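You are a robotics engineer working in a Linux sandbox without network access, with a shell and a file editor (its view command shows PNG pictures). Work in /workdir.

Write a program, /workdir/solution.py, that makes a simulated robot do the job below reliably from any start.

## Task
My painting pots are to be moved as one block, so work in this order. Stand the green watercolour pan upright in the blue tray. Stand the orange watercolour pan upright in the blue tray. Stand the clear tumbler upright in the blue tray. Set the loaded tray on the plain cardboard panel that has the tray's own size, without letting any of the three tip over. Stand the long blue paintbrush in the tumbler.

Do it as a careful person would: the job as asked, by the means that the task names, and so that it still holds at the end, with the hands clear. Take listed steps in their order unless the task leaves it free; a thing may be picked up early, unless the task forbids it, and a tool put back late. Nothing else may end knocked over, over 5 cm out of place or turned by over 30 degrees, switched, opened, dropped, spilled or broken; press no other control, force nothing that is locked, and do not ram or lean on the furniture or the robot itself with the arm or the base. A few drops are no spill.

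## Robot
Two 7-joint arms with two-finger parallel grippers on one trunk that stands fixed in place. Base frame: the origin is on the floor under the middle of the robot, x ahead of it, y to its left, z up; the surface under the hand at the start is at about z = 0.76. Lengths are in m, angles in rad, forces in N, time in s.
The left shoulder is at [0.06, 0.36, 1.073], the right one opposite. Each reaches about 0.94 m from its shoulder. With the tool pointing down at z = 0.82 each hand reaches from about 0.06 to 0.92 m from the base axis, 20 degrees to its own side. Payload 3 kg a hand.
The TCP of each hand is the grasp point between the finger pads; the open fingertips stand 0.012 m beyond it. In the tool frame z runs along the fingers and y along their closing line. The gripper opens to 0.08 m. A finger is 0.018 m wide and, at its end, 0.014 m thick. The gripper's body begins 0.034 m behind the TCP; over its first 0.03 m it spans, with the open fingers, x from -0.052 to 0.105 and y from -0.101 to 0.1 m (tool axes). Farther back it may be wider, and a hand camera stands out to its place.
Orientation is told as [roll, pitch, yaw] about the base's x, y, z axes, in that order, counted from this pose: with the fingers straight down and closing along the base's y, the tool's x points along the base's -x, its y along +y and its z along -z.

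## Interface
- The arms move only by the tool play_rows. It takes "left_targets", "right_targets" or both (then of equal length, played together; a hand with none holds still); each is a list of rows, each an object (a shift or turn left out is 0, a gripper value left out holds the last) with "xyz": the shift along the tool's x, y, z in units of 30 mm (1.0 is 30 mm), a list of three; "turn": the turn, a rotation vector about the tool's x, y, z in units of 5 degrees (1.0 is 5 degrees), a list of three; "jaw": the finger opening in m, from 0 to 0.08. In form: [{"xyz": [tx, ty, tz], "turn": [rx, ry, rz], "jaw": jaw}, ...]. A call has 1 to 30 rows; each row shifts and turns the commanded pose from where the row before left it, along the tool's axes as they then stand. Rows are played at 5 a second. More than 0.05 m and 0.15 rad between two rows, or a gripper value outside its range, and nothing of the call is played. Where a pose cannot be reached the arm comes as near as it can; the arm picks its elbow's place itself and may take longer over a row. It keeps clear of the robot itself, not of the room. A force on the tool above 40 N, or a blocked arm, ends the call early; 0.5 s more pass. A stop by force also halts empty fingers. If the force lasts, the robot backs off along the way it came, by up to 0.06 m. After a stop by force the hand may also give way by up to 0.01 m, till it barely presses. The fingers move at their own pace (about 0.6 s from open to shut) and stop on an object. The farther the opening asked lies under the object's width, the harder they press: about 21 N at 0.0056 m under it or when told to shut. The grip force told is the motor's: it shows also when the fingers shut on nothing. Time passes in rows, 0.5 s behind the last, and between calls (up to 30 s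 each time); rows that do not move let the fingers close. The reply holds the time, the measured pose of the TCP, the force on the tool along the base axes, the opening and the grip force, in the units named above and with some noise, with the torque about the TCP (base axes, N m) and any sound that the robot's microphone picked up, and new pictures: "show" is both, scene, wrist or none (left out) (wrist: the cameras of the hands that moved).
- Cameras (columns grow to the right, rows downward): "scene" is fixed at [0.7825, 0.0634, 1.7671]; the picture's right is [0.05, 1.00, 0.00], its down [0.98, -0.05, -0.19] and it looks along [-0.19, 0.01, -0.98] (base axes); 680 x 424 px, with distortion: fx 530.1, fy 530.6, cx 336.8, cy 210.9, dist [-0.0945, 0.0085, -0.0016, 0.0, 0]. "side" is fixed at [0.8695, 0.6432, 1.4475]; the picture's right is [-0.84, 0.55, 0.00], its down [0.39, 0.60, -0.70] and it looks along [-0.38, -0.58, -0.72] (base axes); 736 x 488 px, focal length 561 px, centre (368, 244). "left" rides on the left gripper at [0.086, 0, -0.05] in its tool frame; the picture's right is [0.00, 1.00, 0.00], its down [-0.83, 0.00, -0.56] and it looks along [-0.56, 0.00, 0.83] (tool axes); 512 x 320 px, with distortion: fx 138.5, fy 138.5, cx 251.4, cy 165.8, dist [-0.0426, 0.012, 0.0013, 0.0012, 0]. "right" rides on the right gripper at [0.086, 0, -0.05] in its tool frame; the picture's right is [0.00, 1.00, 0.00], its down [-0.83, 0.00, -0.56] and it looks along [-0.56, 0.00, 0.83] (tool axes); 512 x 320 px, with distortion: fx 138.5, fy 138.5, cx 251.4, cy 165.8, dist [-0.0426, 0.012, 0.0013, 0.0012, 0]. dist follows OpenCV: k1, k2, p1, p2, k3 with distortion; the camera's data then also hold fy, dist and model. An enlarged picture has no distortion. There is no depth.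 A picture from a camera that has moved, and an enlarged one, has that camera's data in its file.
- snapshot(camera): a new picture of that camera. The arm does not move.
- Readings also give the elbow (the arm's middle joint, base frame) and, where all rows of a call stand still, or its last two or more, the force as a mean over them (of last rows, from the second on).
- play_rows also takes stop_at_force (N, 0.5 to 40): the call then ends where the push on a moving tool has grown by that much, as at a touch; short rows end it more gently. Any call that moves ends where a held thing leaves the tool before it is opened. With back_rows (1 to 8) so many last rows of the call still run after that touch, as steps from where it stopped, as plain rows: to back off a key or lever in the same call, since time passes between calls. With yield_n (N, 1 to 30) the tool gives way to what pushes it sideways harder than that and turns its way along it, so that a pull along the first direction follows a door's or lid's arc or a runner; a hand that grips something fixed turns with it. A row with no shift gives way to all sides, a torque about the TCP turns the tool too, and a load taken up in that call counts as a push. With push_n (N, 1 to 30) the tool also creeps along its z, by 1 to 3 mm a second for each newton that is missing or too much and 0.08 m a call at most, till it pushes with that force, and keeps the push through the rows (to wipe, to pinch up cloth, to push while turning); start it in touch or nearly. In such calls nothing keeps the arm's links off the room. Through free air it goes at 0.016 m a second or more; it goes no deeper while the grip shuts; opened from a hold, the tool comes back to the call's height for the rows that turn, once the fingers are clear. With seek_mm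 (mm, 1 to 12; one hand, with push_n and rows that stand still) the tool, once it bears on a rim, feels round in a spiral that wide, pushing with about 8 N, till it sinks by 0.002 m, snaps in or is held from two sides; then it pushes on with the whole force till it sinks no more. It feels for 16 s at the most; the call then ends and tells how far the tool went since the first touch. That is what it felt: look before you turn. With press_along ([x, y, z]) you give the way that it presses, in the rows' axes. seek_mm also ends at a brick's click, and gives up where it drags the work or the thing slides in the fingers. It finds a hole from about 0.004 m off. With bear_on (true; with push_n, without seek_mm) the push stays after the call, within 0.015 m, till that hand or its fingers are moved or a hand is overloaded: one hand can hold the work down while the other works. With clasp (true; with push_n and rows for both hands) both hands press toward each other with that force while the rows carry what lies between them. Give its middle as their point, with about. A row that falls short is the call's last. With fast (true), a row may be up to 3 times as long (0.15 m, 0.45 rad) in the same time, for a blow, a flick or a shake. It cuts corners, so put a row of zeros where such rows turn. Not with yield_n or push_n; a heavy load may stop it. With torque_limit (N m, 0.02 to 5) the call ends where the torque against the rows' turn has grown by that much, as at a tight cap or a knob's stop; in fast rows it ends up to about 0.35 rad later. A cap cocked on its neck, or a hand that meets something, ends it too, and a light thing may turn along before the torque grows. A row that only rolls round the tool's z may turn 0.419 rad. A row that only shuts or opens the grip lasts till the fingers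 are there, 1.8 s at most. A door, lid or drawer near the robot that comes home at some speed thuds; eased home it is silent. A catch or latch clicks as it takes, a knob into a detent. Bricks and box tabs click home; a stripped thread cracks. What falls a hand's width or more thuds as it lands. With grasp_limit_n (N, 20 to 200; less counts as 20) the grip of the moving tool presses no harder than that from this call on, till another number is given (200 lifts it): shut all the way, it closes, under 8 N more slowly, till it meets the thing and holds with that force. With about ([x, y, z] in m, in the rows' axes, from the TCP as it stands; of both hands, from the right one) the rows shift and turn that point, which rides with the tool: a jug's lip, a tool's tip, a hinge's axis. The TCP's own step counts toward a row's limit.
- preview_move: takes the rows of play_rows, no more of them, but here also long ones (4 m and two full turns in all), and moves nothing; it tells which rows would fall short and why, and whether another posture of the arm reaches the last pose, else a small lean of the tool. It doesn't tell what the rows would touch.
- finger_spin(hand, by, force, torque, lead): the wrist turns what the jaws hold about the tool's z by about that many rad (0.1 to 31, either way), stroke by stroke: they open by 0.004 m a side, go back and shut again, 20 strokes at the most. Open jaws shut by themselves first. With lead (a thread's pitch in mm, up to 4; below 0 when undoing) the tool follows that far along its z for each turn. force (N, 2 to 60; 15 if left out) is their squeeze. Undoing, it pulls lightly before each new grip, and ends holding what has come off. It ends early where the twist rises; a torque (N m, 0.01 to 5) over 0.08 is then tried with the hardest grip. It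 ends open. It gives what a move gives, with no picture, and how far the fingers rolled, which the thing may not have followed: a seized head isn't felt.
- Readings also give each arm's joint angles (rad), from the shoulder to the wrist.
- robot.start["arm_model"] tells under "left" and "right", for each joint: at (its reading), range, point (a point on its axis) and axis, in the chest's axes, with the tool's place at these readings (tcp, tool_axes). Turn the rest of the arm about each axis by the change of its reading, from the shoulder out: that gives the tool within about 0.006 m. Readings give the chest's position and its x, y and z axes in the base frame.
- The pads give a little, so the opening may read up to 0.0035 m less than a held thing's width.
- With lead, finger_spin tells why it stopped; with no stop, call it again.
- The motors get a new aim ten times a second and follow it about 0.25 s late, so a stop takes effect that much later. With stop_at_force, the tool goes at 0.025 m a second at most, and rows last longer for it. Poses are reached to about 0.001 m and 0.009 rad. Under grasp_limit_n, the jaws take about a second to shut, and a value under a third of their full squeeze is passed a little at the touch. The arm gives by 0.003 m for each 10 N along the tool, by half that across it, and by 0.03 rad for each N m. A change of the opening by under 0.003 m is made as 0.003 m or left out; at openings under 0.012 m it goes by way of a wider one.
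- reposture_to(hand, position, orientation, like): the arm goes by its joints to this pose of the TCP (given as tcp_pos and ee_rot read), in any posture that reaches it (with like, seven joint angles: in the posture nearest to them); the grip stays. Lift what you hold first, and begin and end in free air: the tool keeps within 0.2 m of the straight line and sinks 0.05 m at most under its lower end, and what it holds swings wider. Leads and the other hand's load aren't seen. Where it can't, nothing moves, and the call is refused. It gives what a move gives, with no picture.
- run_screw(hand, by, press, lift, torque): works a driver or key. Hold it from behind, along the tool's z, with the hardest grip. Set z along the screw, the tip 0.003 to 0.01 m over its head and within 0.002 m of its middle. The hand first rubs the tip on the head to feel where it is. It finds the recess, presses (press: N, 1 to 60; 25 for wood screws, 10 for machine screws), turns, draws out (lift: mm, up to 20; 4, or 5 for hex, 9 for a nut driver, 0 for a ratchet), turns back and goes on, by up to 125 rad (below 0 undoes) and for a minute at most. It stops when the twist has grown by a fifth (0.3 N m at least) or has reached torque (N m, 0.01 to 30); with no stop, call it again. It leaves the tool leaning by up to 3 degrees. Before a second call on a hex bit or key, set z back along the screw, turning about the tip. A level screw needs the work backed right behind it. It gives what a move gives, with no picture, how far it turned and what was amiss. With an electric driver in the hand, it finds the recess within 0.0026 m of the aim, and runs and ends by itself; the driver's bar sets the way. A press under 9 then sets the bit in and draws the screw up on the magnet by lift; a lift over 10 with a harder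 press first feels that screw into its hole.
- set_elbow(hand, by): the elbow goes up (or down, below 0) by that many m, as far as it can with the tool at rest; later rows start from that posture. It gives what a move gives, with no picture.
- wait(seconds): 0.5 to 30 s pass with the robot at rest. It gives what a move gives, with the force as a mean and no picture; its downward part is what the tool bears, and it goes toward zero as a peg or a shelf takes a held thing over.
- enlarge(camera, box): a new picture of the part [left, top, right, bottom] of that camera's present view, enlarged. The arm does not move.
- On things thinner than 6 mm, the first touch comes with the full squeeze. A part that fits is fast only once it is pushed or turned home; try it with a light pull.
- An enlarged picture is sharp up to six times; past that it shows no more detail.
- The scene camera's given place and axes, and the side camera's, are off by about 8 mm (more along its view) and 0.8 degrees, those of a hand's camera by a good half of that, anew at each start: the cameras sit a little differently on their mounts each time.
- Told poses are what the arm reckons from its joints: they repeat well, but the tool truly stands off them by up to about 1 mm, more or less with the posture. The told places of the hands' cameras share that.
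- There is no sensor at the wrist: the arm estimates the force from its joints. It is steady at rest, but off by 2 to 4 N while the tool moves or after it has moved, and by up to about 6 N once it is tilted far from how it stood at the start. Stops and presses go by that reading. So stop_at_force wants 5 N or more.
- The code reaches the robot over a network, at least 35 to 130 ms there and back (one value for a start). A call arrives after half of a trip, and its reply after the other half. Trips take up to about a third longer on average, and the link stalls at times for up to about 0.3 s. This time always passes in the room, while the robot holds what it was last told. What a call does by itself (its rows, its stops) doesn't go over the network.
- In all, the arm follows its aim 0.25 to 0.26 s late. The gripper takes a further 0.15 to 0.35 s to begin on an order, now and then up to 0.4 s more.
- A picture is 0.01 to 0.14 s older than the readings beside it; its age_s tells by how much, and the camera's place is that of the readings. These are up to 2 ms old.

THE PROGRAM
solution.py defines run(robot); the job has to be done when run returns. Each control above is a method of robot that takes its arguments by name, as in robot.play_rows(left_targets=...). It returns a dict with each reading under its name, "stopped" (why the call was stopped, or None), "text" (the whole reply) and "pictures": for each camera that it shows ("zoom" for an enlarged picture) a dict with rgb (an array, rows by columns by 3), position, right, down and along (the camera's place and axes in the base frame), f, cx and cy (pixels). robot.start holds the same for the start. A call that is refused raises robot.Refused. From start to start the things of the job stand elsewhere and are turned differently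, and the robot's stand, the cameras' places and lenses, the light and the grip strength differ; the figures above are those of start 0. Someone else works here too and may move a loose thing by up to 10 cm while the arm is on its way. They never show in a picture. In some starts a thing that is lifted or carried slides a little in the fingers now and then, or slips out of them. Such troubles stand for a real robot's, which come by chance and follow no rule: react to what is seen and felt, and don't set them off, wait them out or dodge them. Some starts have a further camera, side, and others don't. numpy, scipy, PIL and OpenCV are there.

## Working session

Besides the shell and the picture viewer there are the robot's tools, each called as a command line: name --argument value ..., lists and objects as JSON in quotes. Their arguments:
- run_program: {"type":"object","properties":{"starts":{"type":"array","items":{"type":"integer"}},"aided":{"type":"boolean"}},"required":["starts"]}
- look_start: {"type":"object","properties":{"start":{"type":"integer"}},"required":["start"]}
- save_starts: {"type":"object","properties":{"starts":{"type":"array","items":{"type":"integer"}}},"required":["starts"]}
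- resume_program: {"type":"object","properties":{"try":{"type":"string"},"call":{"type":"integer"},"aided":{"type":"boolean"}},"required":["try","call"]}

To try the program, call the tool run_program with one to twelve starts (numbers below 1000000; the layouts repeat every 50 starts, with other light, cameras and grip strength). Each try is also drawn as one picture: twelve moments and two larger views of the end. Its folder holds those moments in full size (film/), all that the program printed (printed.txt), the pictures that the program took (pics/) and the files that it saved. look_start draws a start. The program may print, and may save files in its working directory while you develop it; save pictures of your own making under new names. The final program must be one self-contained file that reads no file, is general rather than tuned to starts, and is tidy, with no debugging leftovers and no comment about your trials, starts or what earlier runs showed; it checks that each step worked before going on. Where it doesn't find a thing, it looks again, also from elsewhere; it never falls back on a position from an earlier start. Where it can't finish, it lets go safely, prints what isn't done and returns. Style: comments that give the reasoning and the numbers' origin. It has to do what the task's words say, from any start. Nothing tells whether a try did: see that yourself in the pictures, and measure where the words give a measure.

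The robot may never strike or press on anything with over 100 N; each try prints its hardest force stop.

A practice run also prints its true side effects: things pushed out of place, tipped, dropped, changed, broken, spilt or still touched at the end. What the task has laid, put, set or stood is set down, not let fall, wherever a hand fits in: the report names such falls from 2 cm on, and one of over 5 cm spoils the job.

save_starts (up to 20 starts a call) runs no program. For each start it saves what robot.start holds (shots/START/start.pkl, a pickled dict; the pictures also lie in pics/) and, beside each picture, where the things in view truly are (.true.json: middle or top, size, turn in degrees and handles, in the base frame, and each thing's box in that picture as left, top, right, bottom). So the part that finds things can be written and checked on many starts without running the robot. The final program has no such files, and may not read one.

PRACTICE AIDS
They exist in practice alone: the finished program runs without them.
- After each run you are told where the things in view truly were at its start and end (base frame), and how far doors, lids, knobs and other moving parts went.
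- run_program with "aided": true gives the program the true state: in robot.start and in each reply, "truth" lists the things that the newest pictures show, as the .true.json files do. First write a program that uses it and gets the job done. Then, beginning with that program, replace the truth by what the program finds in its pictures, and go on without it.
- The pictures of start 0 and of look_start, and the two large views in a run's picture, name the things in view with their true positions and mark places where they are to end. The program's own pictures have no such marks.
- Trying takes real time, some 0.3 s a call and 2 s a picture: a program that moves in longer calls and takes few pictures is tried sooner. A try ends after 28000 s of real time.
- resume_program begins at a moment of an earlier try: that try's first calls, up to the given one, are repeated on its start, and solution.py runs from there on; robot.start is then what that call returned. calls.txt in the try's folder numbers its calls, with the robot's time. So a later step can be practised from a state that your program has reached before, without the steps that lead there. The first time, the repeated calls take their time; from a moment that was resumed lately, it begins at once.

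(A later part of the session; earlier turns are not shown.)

View /workdir/runs/027_start47/film.png

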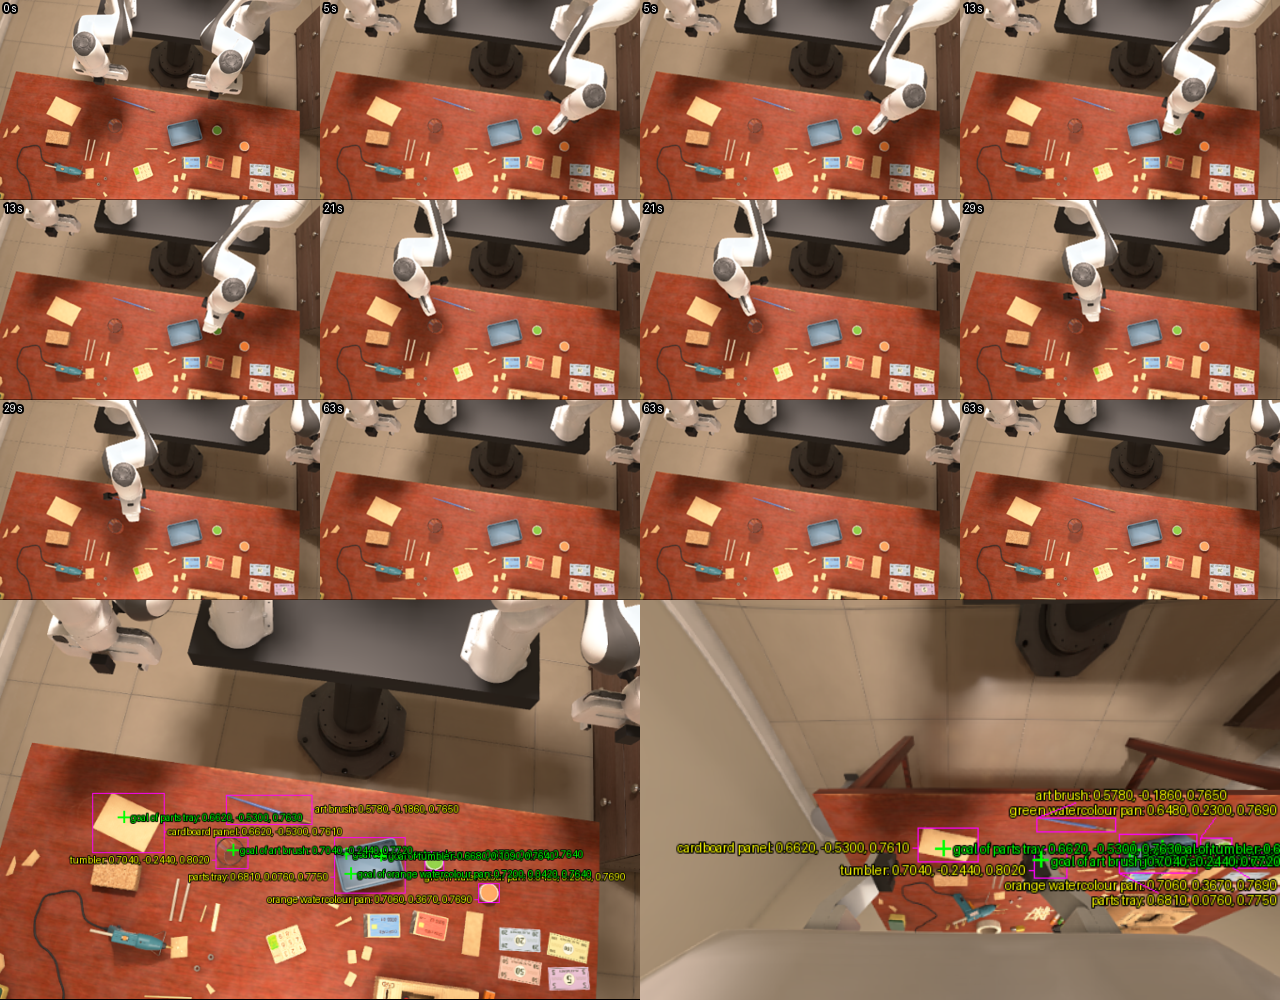

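```bash
cd /workdir; cp solution.py bak/solution_final_runs026_027.py; wc -l src/*; cat dev/build.sh; ls dev; cat src/50_job.py
```

```text
   44 src/00_head.py
   59 src/05_geometry.py
  163 src/10_camera.py
  342 src/20_vision.py
  495 src/30_model.py
  139 src/40_robot.py
  583 src/50_job.py
 1825 total
#!/bin/bash
cd /workdir
cat src/*.py > solution.py
[ "$1" = final ] || cat dev/hook.py >> solution.py
[ -n "$2" ] && cat dev/$2.py >> solution.py
python3 -c "import ast;ast.parse(open('/workdir/solution.py').read())" && wc solution.py
base.py
build.sh
colstats.py
ctx.sh
data.py
e1.py
e2.py
e3.py
e4.py
hook.py
layout.py
lib.py
m0.png
m1.png
m2.png
m3.png
m4.png
mont.py
src_v1
summ.py
t1.py
t10.py
t11.py
t12.py
t13.py
t14.py
t15.py
t16.py
t17.py
t18.py
t19.py
t2.py
t20.py
t21.py
t22.pkl
t22.py
t23.py
t24.py
t25.py
t26.py
t27.py
t28.py
t29.py
t3.py
t30.py
t31.py
t4.py
t5.py
t6.pkl
t6.py
t6_old.pkl
t7.py
t8.py
t9.py
v.png
v1.png
verdict.py
view.py
x_alarm.py
x_drop.py
x_panel.py
x_reloc.py
# ----------------------------------------------------------------------------------------------
# The job
# ----------------------------------------------------------------------------------------------

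PARKED = {hand: Grip([0.38, 0.5 * SIDE[hand], 1.05], 0.0) for hand in HANDS}
FINE = (0.006, 0.003, 0.002, 0.002)    # how far a fit looks for edges when the pose is nearly known
NEAR, FAR = 0.015, 0.12                # how far off a thing is looked for: by my error, or if moved
MOVED = 0.005                          # a thing that is off by more than this calls for a new plan
MOST_TRIES = 8                         # at any one step
ON_PANEL = 0.008                       # the tray's corners may be that far off the panel's


def attempt(action, *arguments):
    """Whether the action went through without trouble."""
    try:
        action(*arguments)
        return True
    except Trouble as trouble:
        print("Trouble:", trouble)
        return False


def survey_grips(hand):
    """Three views of that hand's half of the table, turned so as to tell the mounting errors apart."""
    return [Grip([x, y * SIDE[hand], z], yaw * SIDE[hand])
            for x, y, z, yaw in ((0.6, 0.28, 0.97, 1.0), (0.66, 0.22, 0.93, -0.4), (0.6, 0.16, 0.97, -1.8))]


def around(pose, reach):
    return [(middle - reach, middle + reach) for middle in pose.pos[:2]]


def displacement(name, before, after):
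    """How far the outline of a thing has moved."""
    period = SHAPES[name].period
    turn = wrap(after.yaw - before.yaw, period) if period else 0.0
    return np.linalg.norm(after.pos - before.pos) + abs(turn) * 0.08


class Watcher:
    """Keeps track of where the things are, and takes the empty hands about to look."""

    def __init__(self, robot):
        self.things = {}         # the pose of each thing whose place is known
        self.last_seen = {}      # and the last pose of each that has to be looked for
        self.arms = Arms(robot)
        self.eyes = Eyes(self.arms, self.things)
        self.floor = grid(*WORK_AREA, TABLE_Z, 0.005)
        self.bare = None         # which cells of that grid were seen as bare table
        self.clutter = np.empty((0, 3))

    def travel(self, hand, goal, jaw=None):
        """Brings an empty hand to a grip over the table, with the other hand out of the way."""
        self.park(*(other for other in HANDS if other != hand))
        self.fly(hand, goal, jaw)

    def park(self, *hands):
        for hand in hands:
            if self.arms.miss(hand, PARKED[hand]) > 0.03:
                self.fly(hand, PARKED[hand])

    def fly(self, hand, goal, jaw=None):
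        height = max(TRAVEL_Z, cloud(self.things)[:, 2].max(initial=0) + 0.045)
        self.arms.go(hand, [self.arms.grip(hand).raised_to(height), goal.raised_to(height), goal], jaw=jaw)

    def survey(self):
        views = list(self.eyes.first.values())
        for hand in HANDS:
            for grip in survey_grips(hand):
                self.travel(hand, grip)
                views.append(self.eyes.snapshot(hand))
        agreeing = calibrate(views, self.eyes.mounts)
        # Of the some 2000 patches of grain that a hand's views share with others, most should agree.
        if min(agreeing[hand] for hand in HANDS) < 300:
            raise Trouble("the cameras don't agree on the table's grain")
        for name in THINGS:
            best = NO_FIT
            for view in views[::-1]:
                if best.share < 0.9:
                    best = max(best, detect(view, SHAPES[name], TABLE_Z), key=share_of)
            if best.pose:
                self.things[name] = best.pose
        self.map_table(views)

    def map_table(self, views):
        """Table is bare where any view shows it so: the arms hide some of it from each."""
        def seen_through(points):
            clear = np.zeros(points.shape[:2], bool)
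            for view in views:
                table, shown = view.sample(colour_map(view, "table"), points)
                clear |= shown & (table > 0.5) & (unit(view.pos - points)[..., 2] > 0.4)
            for name, pose in self.things.items():
                half = np.abs(SURFACES["tray" if name == "panel" else name][:, :2]).max(0)
                clear |= box_distance(pose.inverse()(points)[..., :2], half) < 0.006
            return cv2.morphologyEx(clear.astype(np.uint8), cv2.MORPH_OPEN, np.ones((3, 3), np.uint8))

        self.bare = seen_through(self.floor)
        top = cv2.fillConvexPoly(np.zeros_like(self.bare), cv2.convexHull(cv2.findNonZero(self.bare)), 1)
        # What no view sees through at 0.02 m up counts as 0.03 m high, like the sanding block.
        tall = cv2.erode(top, np.ones((9, 9), np.uint8)) > (self.bare | seen_through(self.floor + 0.02 * UP))
        self.clutter = self.floor[tall] + 0.03 * UP

    def grounded(self, name, pose):
        """The thing upright at this place, on whatever lies there."""
        tray, panel = self.things.get("tray"), self.things.get("panel")
        z = TABLE_Z
        if name in POTS and tray and lies_in(tray, pose, radius_of(name)):
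            z = tray.pos[2] + TRAY_FLOOR
        elif name != "panel" and panel and box_distance(panel.inverse()(pose.pos)[:2], TRAY_HALF) < 0:
            z += PANEL_HEIGHT
        return Pose.level([*pose.pos[:2], z], pose.yaw)

    def put(self, name, pose):
        self.things.update(after_move(self.things, name, pose))

    def note(self, name, pose):
        """Takes over a newly measured pose. If the tray has moved, what stands in it has gone along."""
        if name in self.things:
            period, yaw = SHAPES[name].period, self.things[name].yaw
            pose = Pose.level(pose.pos, yaw + (wrap(pose.yaw - yaw, period) if period else 0.0))
            if displacement(name, self.things[name], pose) > 0.002:
                self.put(name, pose)
        self.things[name] = pose

    def sight(self, camera, name, pose, reach):
        """The thing's pose, if an enlarged picture shows it within `reach` of the given one."""
        shape, area = SHAPES[name], surroundings(name, pose, reach)
        if not self.eyes.sees(camera, area):
            return None
        view = self.eyes.zoom(camera, area)
        # Nearly the whole outline in its place is proof enough, even where glare has taken the colour.
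        best = fit(view, shape, pose, FINE)
        if best.share < 0.85:
            if best.share < (0.5 if best.firm else 0.7) or not shape.has_colour(view, best.pose):
                best = NO_FIT
            best = max(best, detect(view, shape, pose.pos[2], around(pose, reach)), key=share_of)
        return best.pose and fit(view, shape, self.grounded(name, best.pose), FINE[1:]).pose

    def look(self, camera, name, pose=None, ignoring=0.0):
        """Looks for a thing where it should be, then as far around as someone may have moved it.
        Notes its pose, unless that has changed by less than `ignoring`. Returns whether it was seen."""
        pose = pose or self.things[name]
        found = self.sight(camera, name, pose, NEAR)
        if found is None:
            found = self.sight(camera, name, pose, FAR)
            found = found and self.sight(camera, name, found, NEAR)
        if found and displacement(name, pose, found) >= ignoring:
            self.note(name, found)
        return found is not None

    def confirm(self, camera, *names):
        """Measures things that have to be in this camera's sight; one that isn't is searched for later."""
        for name in names:
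            if not self.look(camera, name):
                self.lose(name)

    def lose(self, name):
        self.last_seen[name] = self.things.pop(name)
        raise Trouble(f"the {name} isn't where it should be")

    def check_neighbours(self, hand, name, spot):
        """Makes sure of whatever could be in the hand's way at that spot, had it been moved by 0.1 m.
        Seen from the side their places are rough, so only a clear change counts."""
        others = [other for other in ("tray", "brush") + POTS
                  if other != name and other not in contents(self.things)
                  and np.linalg.norm(self.things[other].pos[:2] - spot[:2])
                  < (0.26 if other == "tumbler" else 0.14 + SHAPES[other].size)]
        view = self.eyes.snapshot(hand) if others else None
        for other in others:
            if fit(view, SHAPES[other], self.things[other], FINE).share < 0.6:
                self.look(hand, other, ignoring=0.012)

    def vantages(self, pose, offsets):
        """Takes a hand's camera over a place, each time from another side, with the TCP that far
        beyond the place. Yields the hand."""
        tried = []
        for offset in offsets:
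            views = [Grip([*pose.pos[:2], TRAVEL_Z + 0.04] + about_z(yaw) @ [offset, 0, 0], yaw, tilt)
                     for tilt in (0.0, -0.4) for yaw in np.radians(np.arange(0, 360, 30))
                     if all(abs(wrap(yaw - other)) > 1.5 for other in tried)]
            options = [(effort + 0.2 * abs(grip.yaw - self.arms.grip(hand).yaw) + 5 * abs(grip.tilt), hand, grip)
                       for hand in HANDS for view in views for effort, grip in windings(hand, view)]
            if options:
                _, hand, grip = min(options, key=cost_of)
                self.travel(hand, grip)
                tried.append(grip.yaw)
                yield hand

    def inspect(self, name, pose):
        """Looks for a thing from above that place; against glare and whatever hides it, from two sides."""
        return any(self.look(hand, name, pose) for hand in self.vantages(pose, (0.04, -0.01)))

    def examine(self, name):
        if not self.inspect(name, self.things[name]):
            self.lose(name)

    def overviews(self):
        """Ever more pictures of the table: first the fixed cameras', in enlarged parts, then the hands'."""
        self.park(*HANDS)
        for camera, y in itertools.product(self.eyes.fixed, (-0.15, 0.15, -0.42, 0.42)):
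            area = grid((0.42, 0.85), (y - 0.2, y + 0.21), TABLE_Z + 0.04, 0.05).reshape(-1, 3)
            if self.eyes.sees(camera, area):
                yield self.eyes.zoom(camera, area)
        for hand, y, x in itertools.product(HANDS, (0.07, 0.28, 0.49), (0.54, 0.7)):
            self.travel(hand, Grip([x, y * SIDE[hand], 0.95], 0.0))
            yield self.eyes.snapshot(hand)

    def search(self, name):
        """Looks where the thing was last, then all over the table."""
        if name in self.last_seen and self.inspect(name, self.last_seen.pop(name)):
            return
        for view in self.overviews():
            pose = detect(view, SHAPES[name], TABLE_Z).pose
            if pose and self.inspect(name, pose):
                return
        raise Trouble(f"the {name} is nowhere to be seen")


class Hold:
    """A thing in a hand. `pose` is its pose in the tool's frame, `origin` where it was taken."""

    def __init__(self, name, hand, pick, origin):
        self.name, self.hand, self.pick, self.origin = name, hand, pick, origin
        self.pose = pick.pose.inverse() @ origin
        self.looks = None    # how the hand's camera saw it at first; only changes from that count
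        self.loose = False

    def grip_for(self, goal, yaw):
        return Grip.nearest(goal @ self.pose.inverse(), yaw)


class Handler(Watcher):
    """Takes, carries and sets down one thing at a time."""

    def __init__(self, robot):
        super().__init__(robot)
        self.holding = None
        self.trying, self.failed = [], []    # grips that are being tried, and those that went wrong
        self.doubts = collections.Counter()  # how often a held thing couldn't be made out

    def choose(self, name, ways):
        """The best of the transfers that isn't like one that went wrong."""
        def cost(way):
            return way.cost + 3 * sum(np.linalg.norm(grip.pos - bad.pos) < 0.015 and abs(grip.yaw - bad.yaw) < 0.4
                                      for bad in self.failed for grip in (way.pick, way.place))

        if not ways:
            raise Trouble(f"no hand can move the {name} from where it is")
        return min(ways, key=cost)

    def take(self, name, goals):
        """Picks a way to bring a thing to one of `goals()`, grasps it and lifts it. Returns that way."""
        for _ in range(5):
            planned = dict(self.things)
            way = self.choose(name, transfers(name, self.things, goals()))
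            hand, self.trying = way.hand, [way.pick]
            self.travel(hand, way.pick.raised_to(TRAVEL_Z + 0.02 * (name == "tumbler")), opening_for(name, self.things))
            self.confirm(hand, name)
            self.check_neighbours(hand, name, way.pick.pos)
            if any(displacement(each, planned[each], self.things[each]) > MOVED for each in planned):
                continue
            pick = Grip.nearest(self.things[name] @ planned[name].inverse() @ way.pick.pose, way.pick.yaw)
            if not self.arms.can_follow(hand, [pick, *route(pick, way.place, way.goal)]):
                self.failed += [way.pick, way.place]
                continue
            # The fingertips halt above the thing for a last look, as it may be moved till the end.
            top = self.things[name](SURFACES[name])[:, 2].max()
            self.arms.go(hand, [pick.raised_to(top + 0.03)], STEADY, touch=TOUCH_N, within=0.001)
            seen = self.sight(hand, name, self.things[name], NEAR)
            if seen is None or displacement(name, self.things[name], seen) > MOVED:
                self.failed += [way.pick] * (seen is None)
                continue
            self.arms.go(hand, [pick], GENTLE, touch=TOUCH_N, within=0.0015)
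            self.holding = Hold(name, hand, pick, self.things[name])
            self.arms.set_jaw(hand, 0.0)
            if not self.in_fingers():
                raise Trouble(f"the fingers missed the {name}")
            self.check_hold()
            self.follow([pick.shifted(carry_lift(name) * UP)], GENTLE)
            return way
        raise Trouble(f"the {name} keeps moving or can't be reached")

    def in_fingers(self):
< truncated lines 360-379 >
...check_outline(self):
        hold, tool = self.holding, self.arms.tool(self.holding.hand)
        shape, pose = SHAPES[hold.name], self.things[hold.name]
        view = self.eyes.zoom(hold.hand, surroundings(hold.name, pose, NEAR))
        sinking, pivoting = np.eye(6)[2], [0, 0, 0, *tool.axes[:, 1]]
        if hold.looks is None:
            # The first fit also takes up my error sideways, unless the outline is seen edge-on.
            sideways = np.eye(6)[:2] if unit(view.pos - pose(shape.level * UP))[2] > 0.15 else []
            seen = fit(view, shape, pose, (0.004, 0.002, 0.002), [sinking, pivoting, *sideways], tool.pos)
            hold.looks = seen._replace(pose=tool.inverse() @ seen.pose)
            return False
        # A pot hangs under the pads, so it can only sink, as far as the fingers reach down it. The tray
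        # can also turn about the closing line, till its end meets the table: by 0.25 rad at most.
        free, turns = ([sinking, pivoting], (-0.15, 0, 0.15)) if hold.name == "tray" else ([sinking], (0,))
        sinks = np.arange(0, 0.031 if hold.name == "tumbler" else 0.013, 0.006)

        def refit(sink, turn, reaches):
            """A fit whose pose is the slide in the tool's frame."""
            guess = (tool @ Pose([0, 0, 0], about_y(turn)) @ hold.looks.pose).shifted(-sink * UP)
            found = fit(view, shape, guess, reaches, free, tool.pos)
            found = found._replace(pose=tool.inverse() @ found.pose @ hold.looks.pose.inverse())
            return found if found.pose.tilt < 0.25 else NO_FIT

        best = refit(0, 0, FINE[1:])
        if best.share < 0.85 * hold.looks.share:
            # Half an outline fits many poses, so another one has to explain clearly more.
            other = max((refit(sink, turn, FINE) for sink in sinks for turn in turns), key=share_of)
            best = other if other.share > best.share + 0.18 else best
        if best.share < 0.4 * hold.looks.share or hold.looks.share < 0.5:
            # If it keeps being out of sight while the fingers feel it, the light is to blame.
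            self.doubts[hold.name] += 1
            if self.doubts[hold.name] <= 2 and hold.looks.share >= 0.5:
                self.slipped("slid out of sight")
            return False
        slide = best.pose
        sunk, turned = np.linalg.norm(slide.pos), slide.tilt
        # The fit itself is good to about 3 mm and 2 degrees.
        if sunk < 0.004 and turned < 0.06:
            return False
        hold.pose, hold.looks = slide @ hold.pose, hold.looks._replace(pose=slide @ hold.looks.pose)
        self.follow_hand()
        if sunk > 0.007 or turned > 0.2:
            self.slipped("slid far")
        return True

    def check_brush(self):
        """Sliding down and dipping its tail both move the ferrule's border toward the fingers."""
        hold, shape = self.holding, SHAPES["brush"]
        if hold.pose.axes[0, 0] < 0:
            return False    # with its tail toward the camera it is only being turned on the table
        brush = self.things["brush"]
        view = self.eyes.zoom(hold.hand, brush(shape.on_axis(shape.ferrule + np.array([-0.03, 0.03]))))
        offset, sharpness = shape.border(view, brush)
        if hold.looks is None:
            # It still lies on the table, so this tells where along it the fingers are.
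            hold.looks = sharpness > shape.contrast and abs(offset) < 0.01
            if hold.looks:
                hold.pose = hold.pose @ Pose.level([offset, 0, 0], 0)
        elif hold.looks and not -0.0035 < offset < 0.007:
            # A dip by 8 degrees moves it 3.5 mm, and the tip 18 mm toward the tumbler's rim. The other
            # way it also moves as the brush creeps along itself, which does no harm.
            self.slipped("slid")
        return False

    def follow(self, way, pace):
        """Carries the held thing through these grips. Returns whether it has slid a little."""
        try:
            self.arms.go(self.holding.hand, way, pace, within=0.001)
        finally:
            slid = self.check_hold()
        return slid

    def way_to(self, end):
        hold = self.holding
        start = self.arms.grip(hold.hand)
        if hold.name != "brush":
            start = Grip(start.pos, start.yaw, end.tilt)    # sets it level again if it has slid
        return carrying_way(hold.name, self.things, self.clutter, hold.pose, start, end)

    def carry(self, goal, yaw):
        """Brings the held thing over its goal. The hold is checked just short of whatever it passes
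        over, since a thing that has slid down would sweep that along too lightly to be felt. The loaded
        tray goes slowly, and is checked every 0.2 m as well."""
        tray = self.holding.name == "tray"
        for _ in range(20):
            end = self.holding.grip_for(goal, yaw)
            self.trying = [end]
            way, over = self.way_to(end)
            halts = [k for k in range(4, len(way) - 3) if (over[k] and not over[k - 1]) or (tray and k == 14)]
            leg = way[:min(halts, default=None)]
            if not self.follow(leg, GENTLE if tray else STEADY) and not halts:
                return
        self.slipped("kept sliding")

    def set_down(self, goal, yaw):
        """Lowers the held thing till it touches or is there, lets go and backs off."""
        name, hand = self.holding.name, self.holding.hand
        place = self.holding.grip_for(goal, yaw)
        self.arms.go(hand, [place.at_height(self.arms.tool(hand).pos[2])], GENTLE, within=0.001)
        # A false stop, by the force reading's drift, in the first part is made up by the second.
        self.arms.move(hand, [place.shifted(0.008 * UP)], GENTLE, touch=TOUCH_N)
        if self.in_fingers():
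            self.arms.move(hand, [place], CREEPING, touch=TOUCH_N)
        self.follow_hand()
        if not self.in_fingers():
            self.slipped("left the fingers")
        if self.arms.tool(hand).pos[2] > place.pos[2] + 0.007:
            raise Trouble(f"the {name} met something on its way down")
        self.release()

    def release(self):
        name, hand = self.holding.name, self.holding.hand
        self.put(name, self.grounded(name, self.things[name]))
        self.arms.set_jaw(hand, opening_for(name, self.things))
        self.holding, self.trying = None, []
        self.arms.go(hand, [self.arms.grip(hand).raised_to(TRAVEL_Z + 0.03)], STEADY)

    def put_back(self):
        """Sets the held thing down where it was taken; a loose one right here if there's room. How it
        hangs isn't sure now, so the hand goes down by touch, as far as it was when it took hold."""
        hold, arms = self.holding, self.arms
        here = spot = self.grounded(hold.name, self.things[hold.name])
        end = hold.grip_for(here, arms.grip(hold.hand).yaw)
        if not (hold.loose and hold.name != "brush" and has_room(hold.name, self.things, self.clutter, here, end)):
            spot, end = hold.origin, hold.grip_for(hold.origin, hold.pick.yaw)
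        if displacement(hold.name, here, spot) > 0.01:
            arms.move(hold.hand, [grip.shifted(0.012 * UP) for grip in self.way_to(end)[0]], GENTLE)
        end = end.at_height(hold.pick.pos[2] + spot.pos[2] - hold.origin.pos[2])
        # The force reading's drift may pass for one touch, but hardly for two in a row.
        for _ in range(2):
            if self.in_fingers() and arms.miss(hold.hand, end) > 0.002:
                arms.move(hold.hand, [end], GENTLE, touch=TOUCH_N)
        self.follow_hand()

    def recover(self):
        """After a trouble: lets go safely of what is held, which then has to be looked for."""
        self.failed += self.trying
        self.trying = []
        if self.holding:
            name = self.holding.name
            if self.in_fingers():
                attempt(self.put_back)
            attempt(self.release)
            for each in with_load(name, self.things):
                self.last_seen[each] = self.things.pop(each)


class Job(Handler):
    def load(self):
        """Stands the next pot in the tray, in the place that the best plan for all of them gives it.
        Pots that have come to stand in the way of the others are placed anew."""
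        inside = contents(self.things)
        for count in range(min(len(inside), len(POTS) - 1), -1, -1):
            for staying in itertools.combinations(inside, count):
                slots = loading_plan(self.things, staying)[1]
                if slots:
                    pot = next(pot for pot in POTS if pot not in staying)
                    return self.stand_pot(pot, slots[pot])
        return self.relocate("tray", lambda things: loading_plan(things, inside)[0])

    def stand_pot(self, pot, slot):
        if not contents(self.things):
            self.examine("tray")
        way = self.take(pot, lambda: [slot_pose(self.things["tray"], slot)])
        goal = self.carry_to_target(way, "tray")
        self.set_down(goal, way.place.yaw)
        self.confirm(way.hand, "tray", pot)

    def carry_to_target(self, way, target, offset=np.zeros(3)):
        """Carries the held thing over its goal, or that far off, and measures the thing that it is to
        stand in from there. Returns the goal as it then is."""
        goal = way.goal
        for _ in range(4):
            before = self.things[target]
            self.carry(goal.shifted(offset), way.place.yaw)
            self.confirm(way.hand, target)
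            goal = self.things[target] @ before.inverse() @ goal
            if displacement(target, before, self.things[target]) < MOVED:
                return goal
        raise Trouble(f"the {target} doesn't stay in one place")

    def check_panel(self):
        """Under the tray the panel shows only where it sticks out; if it doesn't, it is still there."""
        panel = self.things["panel"]
        if box_distance(panel.inverse()(self.things["tray"](SURFACES["tray"]))[:, :2], TRAY_HALF).min() > 0.01:
            return self.examine("panel")
        for hand in self.vantages(panel, (0.04, 0.04, 0.04)):
            view = self.eyes.zoom(hand, surroundings("panel", panel, 0.06))
            found = detect_covered(view, SHAPES["panel"], panel).pose
            if found and displacement("panel", panel, found) > ON_PANEL:
                return self.note("panel", found)

    def move_tray(self):
        self.check_panel()
        if not transfers("tray", self.things, panel_goals(self.things["panel"])):
            return self.load()
        way = self.take("tray", lambda: panel_goals(self.things["panel"]))
        self.carry(way.goal, way.place.yaw)
        self.set_down(way.goal, way.place.yaw)
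        self.confirm(way.hand, "tray", *POTS)
        self.check_panel()

    def stand_brush(self):
        def cost(things):
            return least_cost(transfers("brush", things, brush_goals(things["tumbler"])))

        if cost(self.things) == np.inf:
            return self.relocate("brush", cost)
        way = self.take("brush", lambda: brush_goals(self.things["tumbler"]))
        hand, (short, over, inside) = way.hand, brush_approach(way.goal)
        place = self.holding.grip_for(self.carry_to_target(way, "tumbler", short), way.place.yaw)
        self.follow([place.shifted(over)], STEADY)
        stopped = self.arms.move(hand, [place.shifted(inside), place], GENTLE, touch=TOUCH_N)
        self.follow_hand()
        if stopped and self.arms.miss(hand, place) > 0.012:
            self.arms.move(hand, [place.shifted(inside), place.shifted(over)], GENTLE)
            self.follow_hand()
            raise Trouble("the brush met something on its way into the tumbler")
        self.arms.set_jaw(hand, 0.04)
        self.holding, self.trying = None, []
        self.arms.go(hand, [place.backed(0.08)], STEADY)
        self.confirm_standing(hand, place.yaw + np.pi)
        self.confirm(hand, "tumbler")

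    def confirm_standing(self, camera, direction):
        """Looks for the brush where it is if it leans in the tumbler, about that way."""
        shape, tumbler = SHAPES["brush"], self.things["tumbler"]
        turns = np.radians(np.arange(-90, 91, 4))
        poses = [standing_brush(tumbler, direction + turn, *BRUSH_AT_REST) for turn in turns]
        view = self.eyes.zoom(camera, np.vstack([pose(shape.on_axis([-0.05, 0.06])) for pose in poses]))
        best = max((fit(view, shape, pose, FINE[1:], np.eye(6)[[2, 5]], tumbler.pos) for pose in poses), key=share_of)
        if best.share < 0.45:
            self.put("brush", self.grounded("brush", self.things["brush"]))
            self.lose("brush")
        self.put("brush", best.pose)

    def relocate(self, name, cost_after):
        """Sets a thing on a free spot of the table: of the first few from which the job can go on, the best."""
        totals = ((total, spot) for spot in free_spots(name, self.things, self.floor, self.bare)[:80]
                  if (total := least_cost(transfers(name, self.things, [spot]))) < np.inf
                  and (total := total + cost_after(after_move(self.things, name, spot))) < np.inf)
        _, goal = min(itertools.islice(totals, 8), key=cost_of, default=(np.inf, None))
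        if goal is None:
            raise Trouble(f"there's no spot for the {name} from which the job can go on")
        way = self.take(name, lambda: [goal])
        self.carry(way.goal, way.place.yaw)
        self.set_down(way.goal, way.place.yaw)
        self.confirm(way.hand, *with_load(name, self.things))

    def open_steps(self):
        """The steps that aren't done, in their order, each as (what it is, how to do it)."""
        things = self.things
        steps = [("surveying the table", self.survey)] if self.bare is None else []
        steps += [(f"finding the {name}", functools.partial(self.search, name))
                  for name in ("panel", "tray") + POTS + ("brush",) if name not in things]
        steps += [(f"standing the {pot} in the tray", self.load) for pot in POTS if pot not in contents(things)]
        if not {"tray", "panel"} <= things.keys() or displacement(
                "tray", panel_goals(things["panel"])[0], things["tray"]) > ON_PANEL:
            steps.append(("setting the tray on the panel", self.move_tray))
        if "brush" not in things or not is_standing(things["brush"]):
            steps.append(("standing the brush in the tumbler", self.stand_brush))
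        return steps

    def run(self):
        tries = collections.Counter()
        while steps := self.open_steps():
            step, action = steps[0]
            tries[step] += 1
            if tries[step] > MOST_TRIES:
                break
            print("Now", step)
            if not attempt(action):
                self.recover()
                if step.startswith("finding"):
                    tries[step] += 3
        attempt(self.park, *HANDS)
        print("Not done: " + ", ".join(step for step, _ in steps) if steps else "Done.")


def run(robot):
    Job(robot).run()
```

```bash
cd /workdir; cat src/00_head.py src/05_geometry.py; sed -n 1,260p src/30_model.py
```

```text
"""Loads two watercolour pans and a tumbler into the tray, sets the tray on its panel and stands
the paintbrush in the tumbler.

The program first finds its cameras' mounting errors from the table's grain. It then repeats one
cycle: work out from what it has seen which step is the first one not done, plan that step against
a model of the arms' reach and the hands' shape, look closely, act, and look again. A thing that
was moved or has slipped is therefore handled like any other: it is found anew and the step redone.
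"""
import collections
import functools
import itertools
import operator

import cv2
import numpy as np
from scipy.optimize import least_squares, minimize
from scipy.spatial import cKDTree
from scipy.spatial.transform import Rotation

# Lengths are in m, angles in rad and forces in N.
HANDS = ("left", "right")
TABLE_Z = 0.76
TRAVEL_Z = 0.90                              # of the TCP: the fingertips pass 35 mm over the tumbler
WORK_AREA = ((0.36, 0.92), (-0.70, 0.70))    # x and y of the table as far as the arms reach
PIXEL_OFFSET = -0.5                          # cx and cy count from a pixel's corner, OpenCV from its middle

# The things' measured sizes.
PAN_RADIUS, PAN_HEIGHT = 0.022, 0.018
TUMBLER_RADIUS, TUMBLER_FOOT_RADIUS, TUMBLER_HEIGHT, TUMBLER_FLOOR = 0.0325, 0.030, 0.085, 0.012
TRAY_HALF, TRAY_HEIGHT, TRAY_FLOOR, TRAY_WALL = (0.075, 0.05), 0.03, 0.004, 0.003
PANEL_HEIGHT = 0.003                         # its length and width are the tray's
BRUSH_HALF, BRUSH_RADIUS = 0.1125, 0.005

PANS = ("green pan", "orange pan")
POTS = PANS + ("tumbler",)                   # in the order of loading
THINGS = POTS + ("tray", "panel", "brush")
UP = np.array([0.0, 0.0, 1.0])
cost_of = operator.itemgetter(0)             # options are tuples that begin with their cost


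class Trouble(Exception):
    """A step didn't go as planned. The job lets go safely, looks again and plans anew."""


# ----------------------------------------------------------------------------------------------
# Geometry
# ----------------------------------------------------------------------------------------------

class Pose:
    """A place and the axes (as columns) of a frame."""

    def __init__(self, pos, axes):
        self.pos = np.array(pos, float)
        self.axes = np.array(axes, float)

    @classmethod
    def level(cls, pos, yaw):
        return cls(pos, about_z(yaw))

    def __call__(self, points):
        return self.pos + np.asarray(points, float) @ self.axes.T

    def __matmul__(self, other):
        return Pose(self(other.pos), self.axes @ other.axes)

    def inverse(self):
        return Pose(-self.pos @ self.axes, self.axes.T)

    def shifted(self, by):
        return Pose(self.pos + by, self.axes)

    @property
    def yaw(self):
        return np.arctan2(self.axes[1, 0], self.axes[0, 0])

    @property
    def tilt(self):
        return np.arccos(np.clip(self.axes[2, 2], -1, 1))


def about_z(angle):
    c, s = np.cos(angle), np.sin(angle)
    return np.array([[c, -s, 0], [s, c, 0], [0, 0, 1]])


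def about_y(angle):
    c, s = np.cos(angle), np.sin(angle)
    return np.array([[c, 0, s], [0, 1, 0], [-s, 0, c]])


def unit(vectors):
    return vectors / np.maximum(np.linalg.norm(vectors, axis=-1, keepdims=True), 1e-12)


def wrap(angle, period=2 * np.pi):
    return (angle + period / 2) % period - period / 2


def box_distance(points, half, corner=0.0):
    """Signed distance of points from a centred box (in 2 or 3 dimensions) with rounded corners."""
    beyond = np.abs(points) - (np.asarray(half) - corner)
    return np.linalg.norm(np.maximum(beyond, 0), axis=-1) + np.minimum(beyond.max(-1), 0) - corner

# ----------------------------------------------------------------------------------------------
# What the arms reach and what the hands touch
# ----------------------------------------------------------------------------------------------

TOOL_DOWN = np.diag([-1.0, 1.0, -1.0])
SIDE = {"left": 1.0, "right": -1.0}


class Grip:
    """A pose of the tool with its closing line level. The yaw isn't wrapped, so that it also tells
    how far the wrist is wound. A tilt above 0 lifts the hand's camera."""

    def __init__(self, pos, yaw, tilt=0.0):
        self.pos, self.yaw, self.tilt = np.array(pos, float), float(yaw), float(tilt)
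        self.pose = Pose(pos, about_z(yaw) @ TOOL_DOWN @ about_y(tilt))

    @classmethod
    def nearest(cls, pose, yaw):
        """The grip nearest to a pose of the tool, wound like the given yaw."""
        closing = pose.axes[:, 1]
        yaw += wrap(np.arctan2(-closing[0], closing[1]) - yaw)
        fingers = pose.axes[:, 2] @ about_z(yaw)
        return cls(pose.pos, yaw, np.arctan2(-fingers[0], -fingers[2]))

    def shifted(self, by):
        return Grip(self.pos + by, self.yaw, self.tilt)

    def backed(self, distance):
        return self.shifted(-distance * self.pose.axes[:, 2])

    def at_height(self, z):
        return self.shifted((z - self.pos[2]) * UP)

    def raised_to(self, z):
        return self.at_height(max(z, self.pos[2]))

    def toward(self, other, share):
        return Grip(self.pos + share * (other.pos - self.pos), self.yaw + share * (other.yaw - self.yaw),
                    self.tilt + share * (other.tilt - self.tilt))


def strain(hand, grip):
    """How hard a grip is for the arm with its elbow up: about 0 when easy, inf when out of reach.
    The lengths and ranges are those of robot.start["arm_model"]."""
    upper, fore, fore_offset, wrist_offset, tool_length = 0.327, 0.393, 0.212, 0.088, 0.207
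    x, y, z = grip.pose.axes.T
    flange = grip.pos - tool_length * z - [0.06, 0.36 * SIDE[hand], 1.073]
    forearm = flange
    for _ in range(5):
        outward = unit(forearm - z * (forearm @ z))
        wrist = flange - wrist_offset * outward
        span = np.linalg.norm(wrist)
        dip = fore_offset + np.arccos(min((span ** 2 + fore ** 2 - upper ** 2) / (2 * span * fore), 1.0))
        line = wrist / span
        forearm = np.cos(dip) * line - np.sin(dip) * unit(UP - line * line[2])
    bend = np.arccos(np.clip(forearm @ z, -1, 1))
    rough = grip.yaw - np.arctan2(flange[1], flange[0])
    roll = SIDE[hand] * (rough + wrap(np.arctan2(-outward @ y, -outward @ x) - rough))
    spare_reach = upper + fore - span
    spare_roll = min(roll + 3.648, 2.077 - roll)
    if spare_reach < 0.011 or spare_roll < 0.15 or span < 0.3 or bend > 2.6:
        return np.inf
    # A forearm in line with the tool makes the wrist swing about, so that counts as well.
    return (ramp(-spare_reach, -0.05, -0.011) + ramp(-spare_roll, -0.6, -0.15)
            + 2 * ramp(-bend, -0.55, -0.15))


def windings(hand, grip):
    """The same pose with the wrist wound either way, as far as the arm reaches it, with its strain."""
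    yaws = (wrap(grip.yaw) + turns * 2 * np.pi for turns in (-1, 0, 1))
    grips = [Grip(grip.pos, yaw, grip.tilt) for yaw in yaws if -4.9 < yaw * SIDE[hand] < 2.6]
    return [(effort, each) for each in grips if (effort := strain(hand, each)) < np.inf]


def box(x, y, z):
    return np.mean([x, y, z], 1), np.ptp([x, y, z], axis=1) / 2


# The hand's parts in the tool's axes, measured in side views: the body (narrower at its end), the
# block opposite the camera, the camera, its stalk, and the wrist.
HAND_BODY = [box((-0.018, 0.018), (-0.101, 0.101), (-0.045, -0.034)),
             box((-0.022, 0.022), (-0.103, 0.103), (-0.125, -0.045)),
             box((-0.053, -0.02), (-0.018, 0.018), (-0.085, -0.043)),
             box((0.072, 0.107), (-0.016, 0.016), (-0.085, -0.047)),
             box((0.02, 0.08), (-0.008, 0.008), (-0.098, -0.066)),
             box((-0.06, 0.06), (-0.09, 0.09), (-0.25, -0.11))]


def finger_boxes(opening):
    """A finger is 0.014 thick at the pad and grows outward from there to 0.026."""
    steps = ((0.009, 0.015, (-0.009, 0.012)), (0.0095, 0.021, (-0.016, -0.009)), (0.011, 0.027, (-0.034, -0.016)))
    return [box((-half, half), (side * opening / 2, side * (opening / 2 + thick)), z)
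            for half, thick, z in steps for side in (-1, 1)]


def distance_to(boxes, pose, points):
    if not len(points):
        return 1.0
    centres, halves = np.swapaxes(boxes, 0, 1)
    return box_distance(pose.inverse()(points)[:, None] - centres, halves).min()


def surface_points(name):
    """Points on the parts of a thing that a hand could meet, in the thing's frame."""
    if name in PANS:
        rings = [(r, PAN_HEIGHT) for r in (PAN_RADIUS, 0.011)] + [(PAN_RADIUS, 0.009), (PAN_RADIUS, 0.0)]
        return np.vstack([circle(r, z, 28) for r, z in rings])
    if name == "tumbler":
        # It counts as wide as its rim all the way down, since the fingers have to get past that.
        return np.vstack([circle(TUMBLER_RADIUS, z, 40) for z in np.linspace(0, TUMBLER_HEIGHT, 7)])
    if name == "tray":
        edges = ((0, TRAY_HEIGHT), (TRAY_WALL, TRAY_HEIGHT), (0, 0.0))
        return np.vstack([rectangle(np.subtract(TRAY_HALF, inset), 0.002, z)[0] for inset, z in edges])
    if name == "brush":
        x = np.linspace(-BRUSH_HALF, BRUSH_HALF, 30)[:, None] * [1.0, 0, 0]
        return np.vstack([x + [0, side * BRUSH_RADIUS, z] for side in (-1, 1) for z in (0, 2 * BRUSH_RADIUS)])
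    return np.empty((0, 3))


SURFACES = {name: surface_points(name) for name in THINGS}


def solids(things):
    """Boxes that stand for the things which can't be seen through: a pan is three crossed ones."""
    pan = [box((-x, x), (-y, y), (0, PAN_HEIGHT)) for x, y in ((0.022, 0.01), (0.018, 0.018), (0.01, 0.022))]
    x, y = TRAY_HALF
    tray = [box((-x, x), (-y, y), (0, TRAY_FLOOR))]
    for side in (-1, 1):
        tray += [box((side * x, side * (x - TRAY_WALL)), (-y, y), (0, TRAY_HEIGHT)),
                 box((-x, x), (side * y, side * (y - TRAY_WALL)), (0, TRAY_HEIGHT))]
    brush = [box((-BRUSH_HALF, BRUSH_HALF), (-BRUSH_RADIUS, BRUSH_RADIUS), (0, 2 * BRUSH_RADIUS))]
    boxes = {**dict.fromkeys(PANS, pan), "tray": tray, "brush": brush}
    return {name: (pose, boxes[name]) for name, pose in things.items() if name in boxes}


def cloud(things, without=()):
    return np.vstack([np.empty((0, 3))] + [pose(SURFACES[name]) for name, pose in things.items()
                                           if name not in without])


def room(grip, opening, others, own):
    """The room that the fingers and the body have at a grip; nothing overhangs, so they have as much
    on their way down. The body, which comes down on other things, keeps 4 mm more from them."""
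    near = others[np.linalg.norm(others - grip.pos, axis=1) < 0.11]
    return np.array([distance_to(finger_boxes(opening), grip.pose, near),
                     min(distance_to(HAND_BODY, grip.pose, own), distance_to(HAND_BODY, grip.pose, others) - 0.004)])


def lies_in(tray, pose, radius):
    """Whether a round thing at this pose is within the tray's walls, and not under a carried tray."""
    x, y, z = tray.inverse()(pose.pos)
    return box_distance(np.array([x, y]), TRAY_HALF) < -0.7 * radius and z > -0.008


def radius_of(pot):
    return PAN_RADIUS if pot in PANS else TUMBLER_FOOT_RADIUS + 0.001


def contents(things):
    tray = things.get("tray")
    return [pot for pot in POTS if tray and pot in things and lies_in(tray, things[pot], radius_of(pot))]


def after_move(things, name, pose):
    """The things' poses once one has been moved; what stands in the tray goes with it."""
    moved = dict(things, **{name: pose})
    if name == "tray":
        moved.update({pot: pose @ things["tray"].inverse() @ things[pot] for pot in contents(things)})
    return moved


# ----------------------------------------------------------------------------------------------
# Planning: where the pots stand in the tray, and which hand takes a thing how
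# ----------------------------------------------------------------------------------------------

# Openings for going round a thing and for letting it go, and the widths read while it is held.
JAWS = {"pan": (0.066, 0.049, (0.038, 0.047)), "tumbler": (0.08, 0.08, (0.056, 0.068)),
        "tray": (0.014, 0.014, (0.0012, 0.007)), "brush": (0.03, 0.03, (0.004, 0.013))}
PAN_GRASP_Z = 0.019        # fingertips 7 mm above the pan's foot, so they stay off the tray's floor
TUMBLER_GRASP_Z = 0.066    # leaves the body 15 mm above the rim
PINCH_Z = 0.022            # the whole pad on the tray's wall, the fingertips 3 mm off its floor
PINCH_TILT = 0.42          # leans the body off the tumbler and lifts the camera over its rim
PINCH_GAP = 0.049          # from the tumbler's middle to the pinch, along the tray, at that tilt
BRUSH_GRASP_X = 0.014      # at its balance point, so that its weight doesn't turn it in the fingers
BRUSH_GRASP_Z = 0.0138     # fingertips 2 mm above the table
BRUSH_TIP = np.array([-BRUSH_HALF, 0, BRUSH_RADIUS])    # the handle's end, in the brush's frame
# Leans, each with the tip's distance from the tumbler's axis: as the brush is let go, which leaves
# 8 mm to the rim and 11 mm to the wall, and as it then comes to rest against both.
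BRUSH_LET_GO, BRUSH_AT_REST = (np.radians(25), 0.015), (np.radians(35), 0.026)
LEAST_ROOM = 0.0005


def jaws(name):
    return JAWS["pan" if name in PANS else name]


def layout_gaps(slots, closing, pinch, done):
    """All gaps in a loaded tray that is pinched by its wall at -y with the tumbler toward +x: between
    pots and walls, round the fingers as they set each pan down, and round the pinching finger."""
    inner = np.subtract(TRAY_HALF, TRAY_WALL)
    finger = np.array([pinch + 0.001, 0.0105 - inner[1]])
    gaps = [slots["tumbler"][0] - pinch - PINCH_GAP + 0.0035]
    for pot in POTS:
        gaps.append(box_distance(slots[pot] - finger, (0.012, 0.0105))
                    - (PAN_RADIUS if pot in PANS else TUMBLER_RADIUS))
        if pot not in done:
            gaps += [*(inner - radius_of(pot) - slots[pot]), *(inner - radius_of(pot) + slots[pot])]
    for a, b in itertools.combinations(POTS, 2):
        if a not in done or b not in done:
            gaps.append(np.linalg.norm(slots[a] - slots[b]) - radius_of(a) - radius_of(b) + 0.001 * (b == "tumbler"))
    half = np.array([jaws(PANS[0])[1] / 2 + 0.015, 0.009])
    for pan, other, angle in zip(PANS, PANS[::-1], closing):
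        if pan not in done:
            axes = about_z(angle)[:2, :2]
            corners = slots[pan] + (half * [[1, 1], [1, -1], [-1, 1], [-1, -1]]) @ axes.T
            gaps += [*(inner - corners).ravel(), *(inner + corners).ravel()]
            if other in done or pan == PANS[1]:
                gaps.append(box_distance((slots[other] - slots[pan]) @ axes, half) - PAN_RADIUS)
    return np.array(gaps)


def best_layout(standing, guess):
    """Places for the missing pots that make the smallest gap as wide as can be. `standing` has the
    places of the others. Returns that gap, all places, and the pinch's place along the tray."""
    def unpack(mm):
        slots = {pot: standing.get(pot, mm[2 * i:2 * i + 2] / 1000) for i, pot in enumerate(POTS)}
        return slots, mm[6:8] / 30, mm[8] / 1000

    # A pinch nearer to the tumbler twists less, which is worth a little of the gap.
    result = minimize(lambda mm: -mm[9] - 0.02 * mm[8], np.append(guess, 0.0), method="SLSQP",
                      constraints={"type": "ineq",
                                   "fun": lambda mm: 1000 * layout_gaps(*unpack(mm), standing) - mm[9]},
                      bounds=[(None, None)] * 8 + [(-50, 20), (None, 4.0)], options={"maxiter": 60, "ftol": 1e-3})
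    slots, closing, pinch = unpack(result.x)
    return layout_gaps(slots, closing, pinch, standing).min(), slots, pinch


@functools.lru_cache(maxsize=None)
def layouts(standing):
    """The ways to fill the tray, given ((pot, x, y), ...) of what stands in it, in the tray's frame.
    Each is (cost, places, pinch), the pinch as (place along the tray, tumbler's end, wall's side).

    The tray is too wide for the jaws, so it is pinched by a long wall, as near to the tumbler's
    weight as the hand's body allows. The guesses (in mm) are the roomiest packing for that, with
    3.5 mm all round, and the next best: both pans side by side, and the pinch beyond them."""
    middle, end, beside = (-6, 21, 85), (-46, -4, 47), (-29, 21, 94)
    found = []
    for (a, b, tumbler, pinch), along, across in itertools.product(
            [(middle, end, (37, -12), -7), (end, middle, (37, -12), -7),
             (beside, (-7, -21, 90), (37, 12), -45), ((-7, -21, 90), beside, (37, 12), -45)], (1, -1), (1, -1)):
        mirror = np.array([along, across])
        gap, slots, pinch = best_layout({pot: mirror * [x, y] for pot, x, y in standing},
                                        [*a[:2], *b[:2], *tumbler, a[2], b[2], pinch])
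        # Each pot that is still to be set down may use up 1 mm of the gap.
        if gap > 0.001 * (len(POTS) - len(standing)):
            cost = 1000 * max(0.003 - gap, 0) + 100 * (slots["tumbler"][0] - pinch - PINCH_GAP)
            found.append((cost, {pot: mirror * slot for pot, slot in slots.items()}, (along * pinch, along, -across)))
    return sorted(found, key=cost_of)
```

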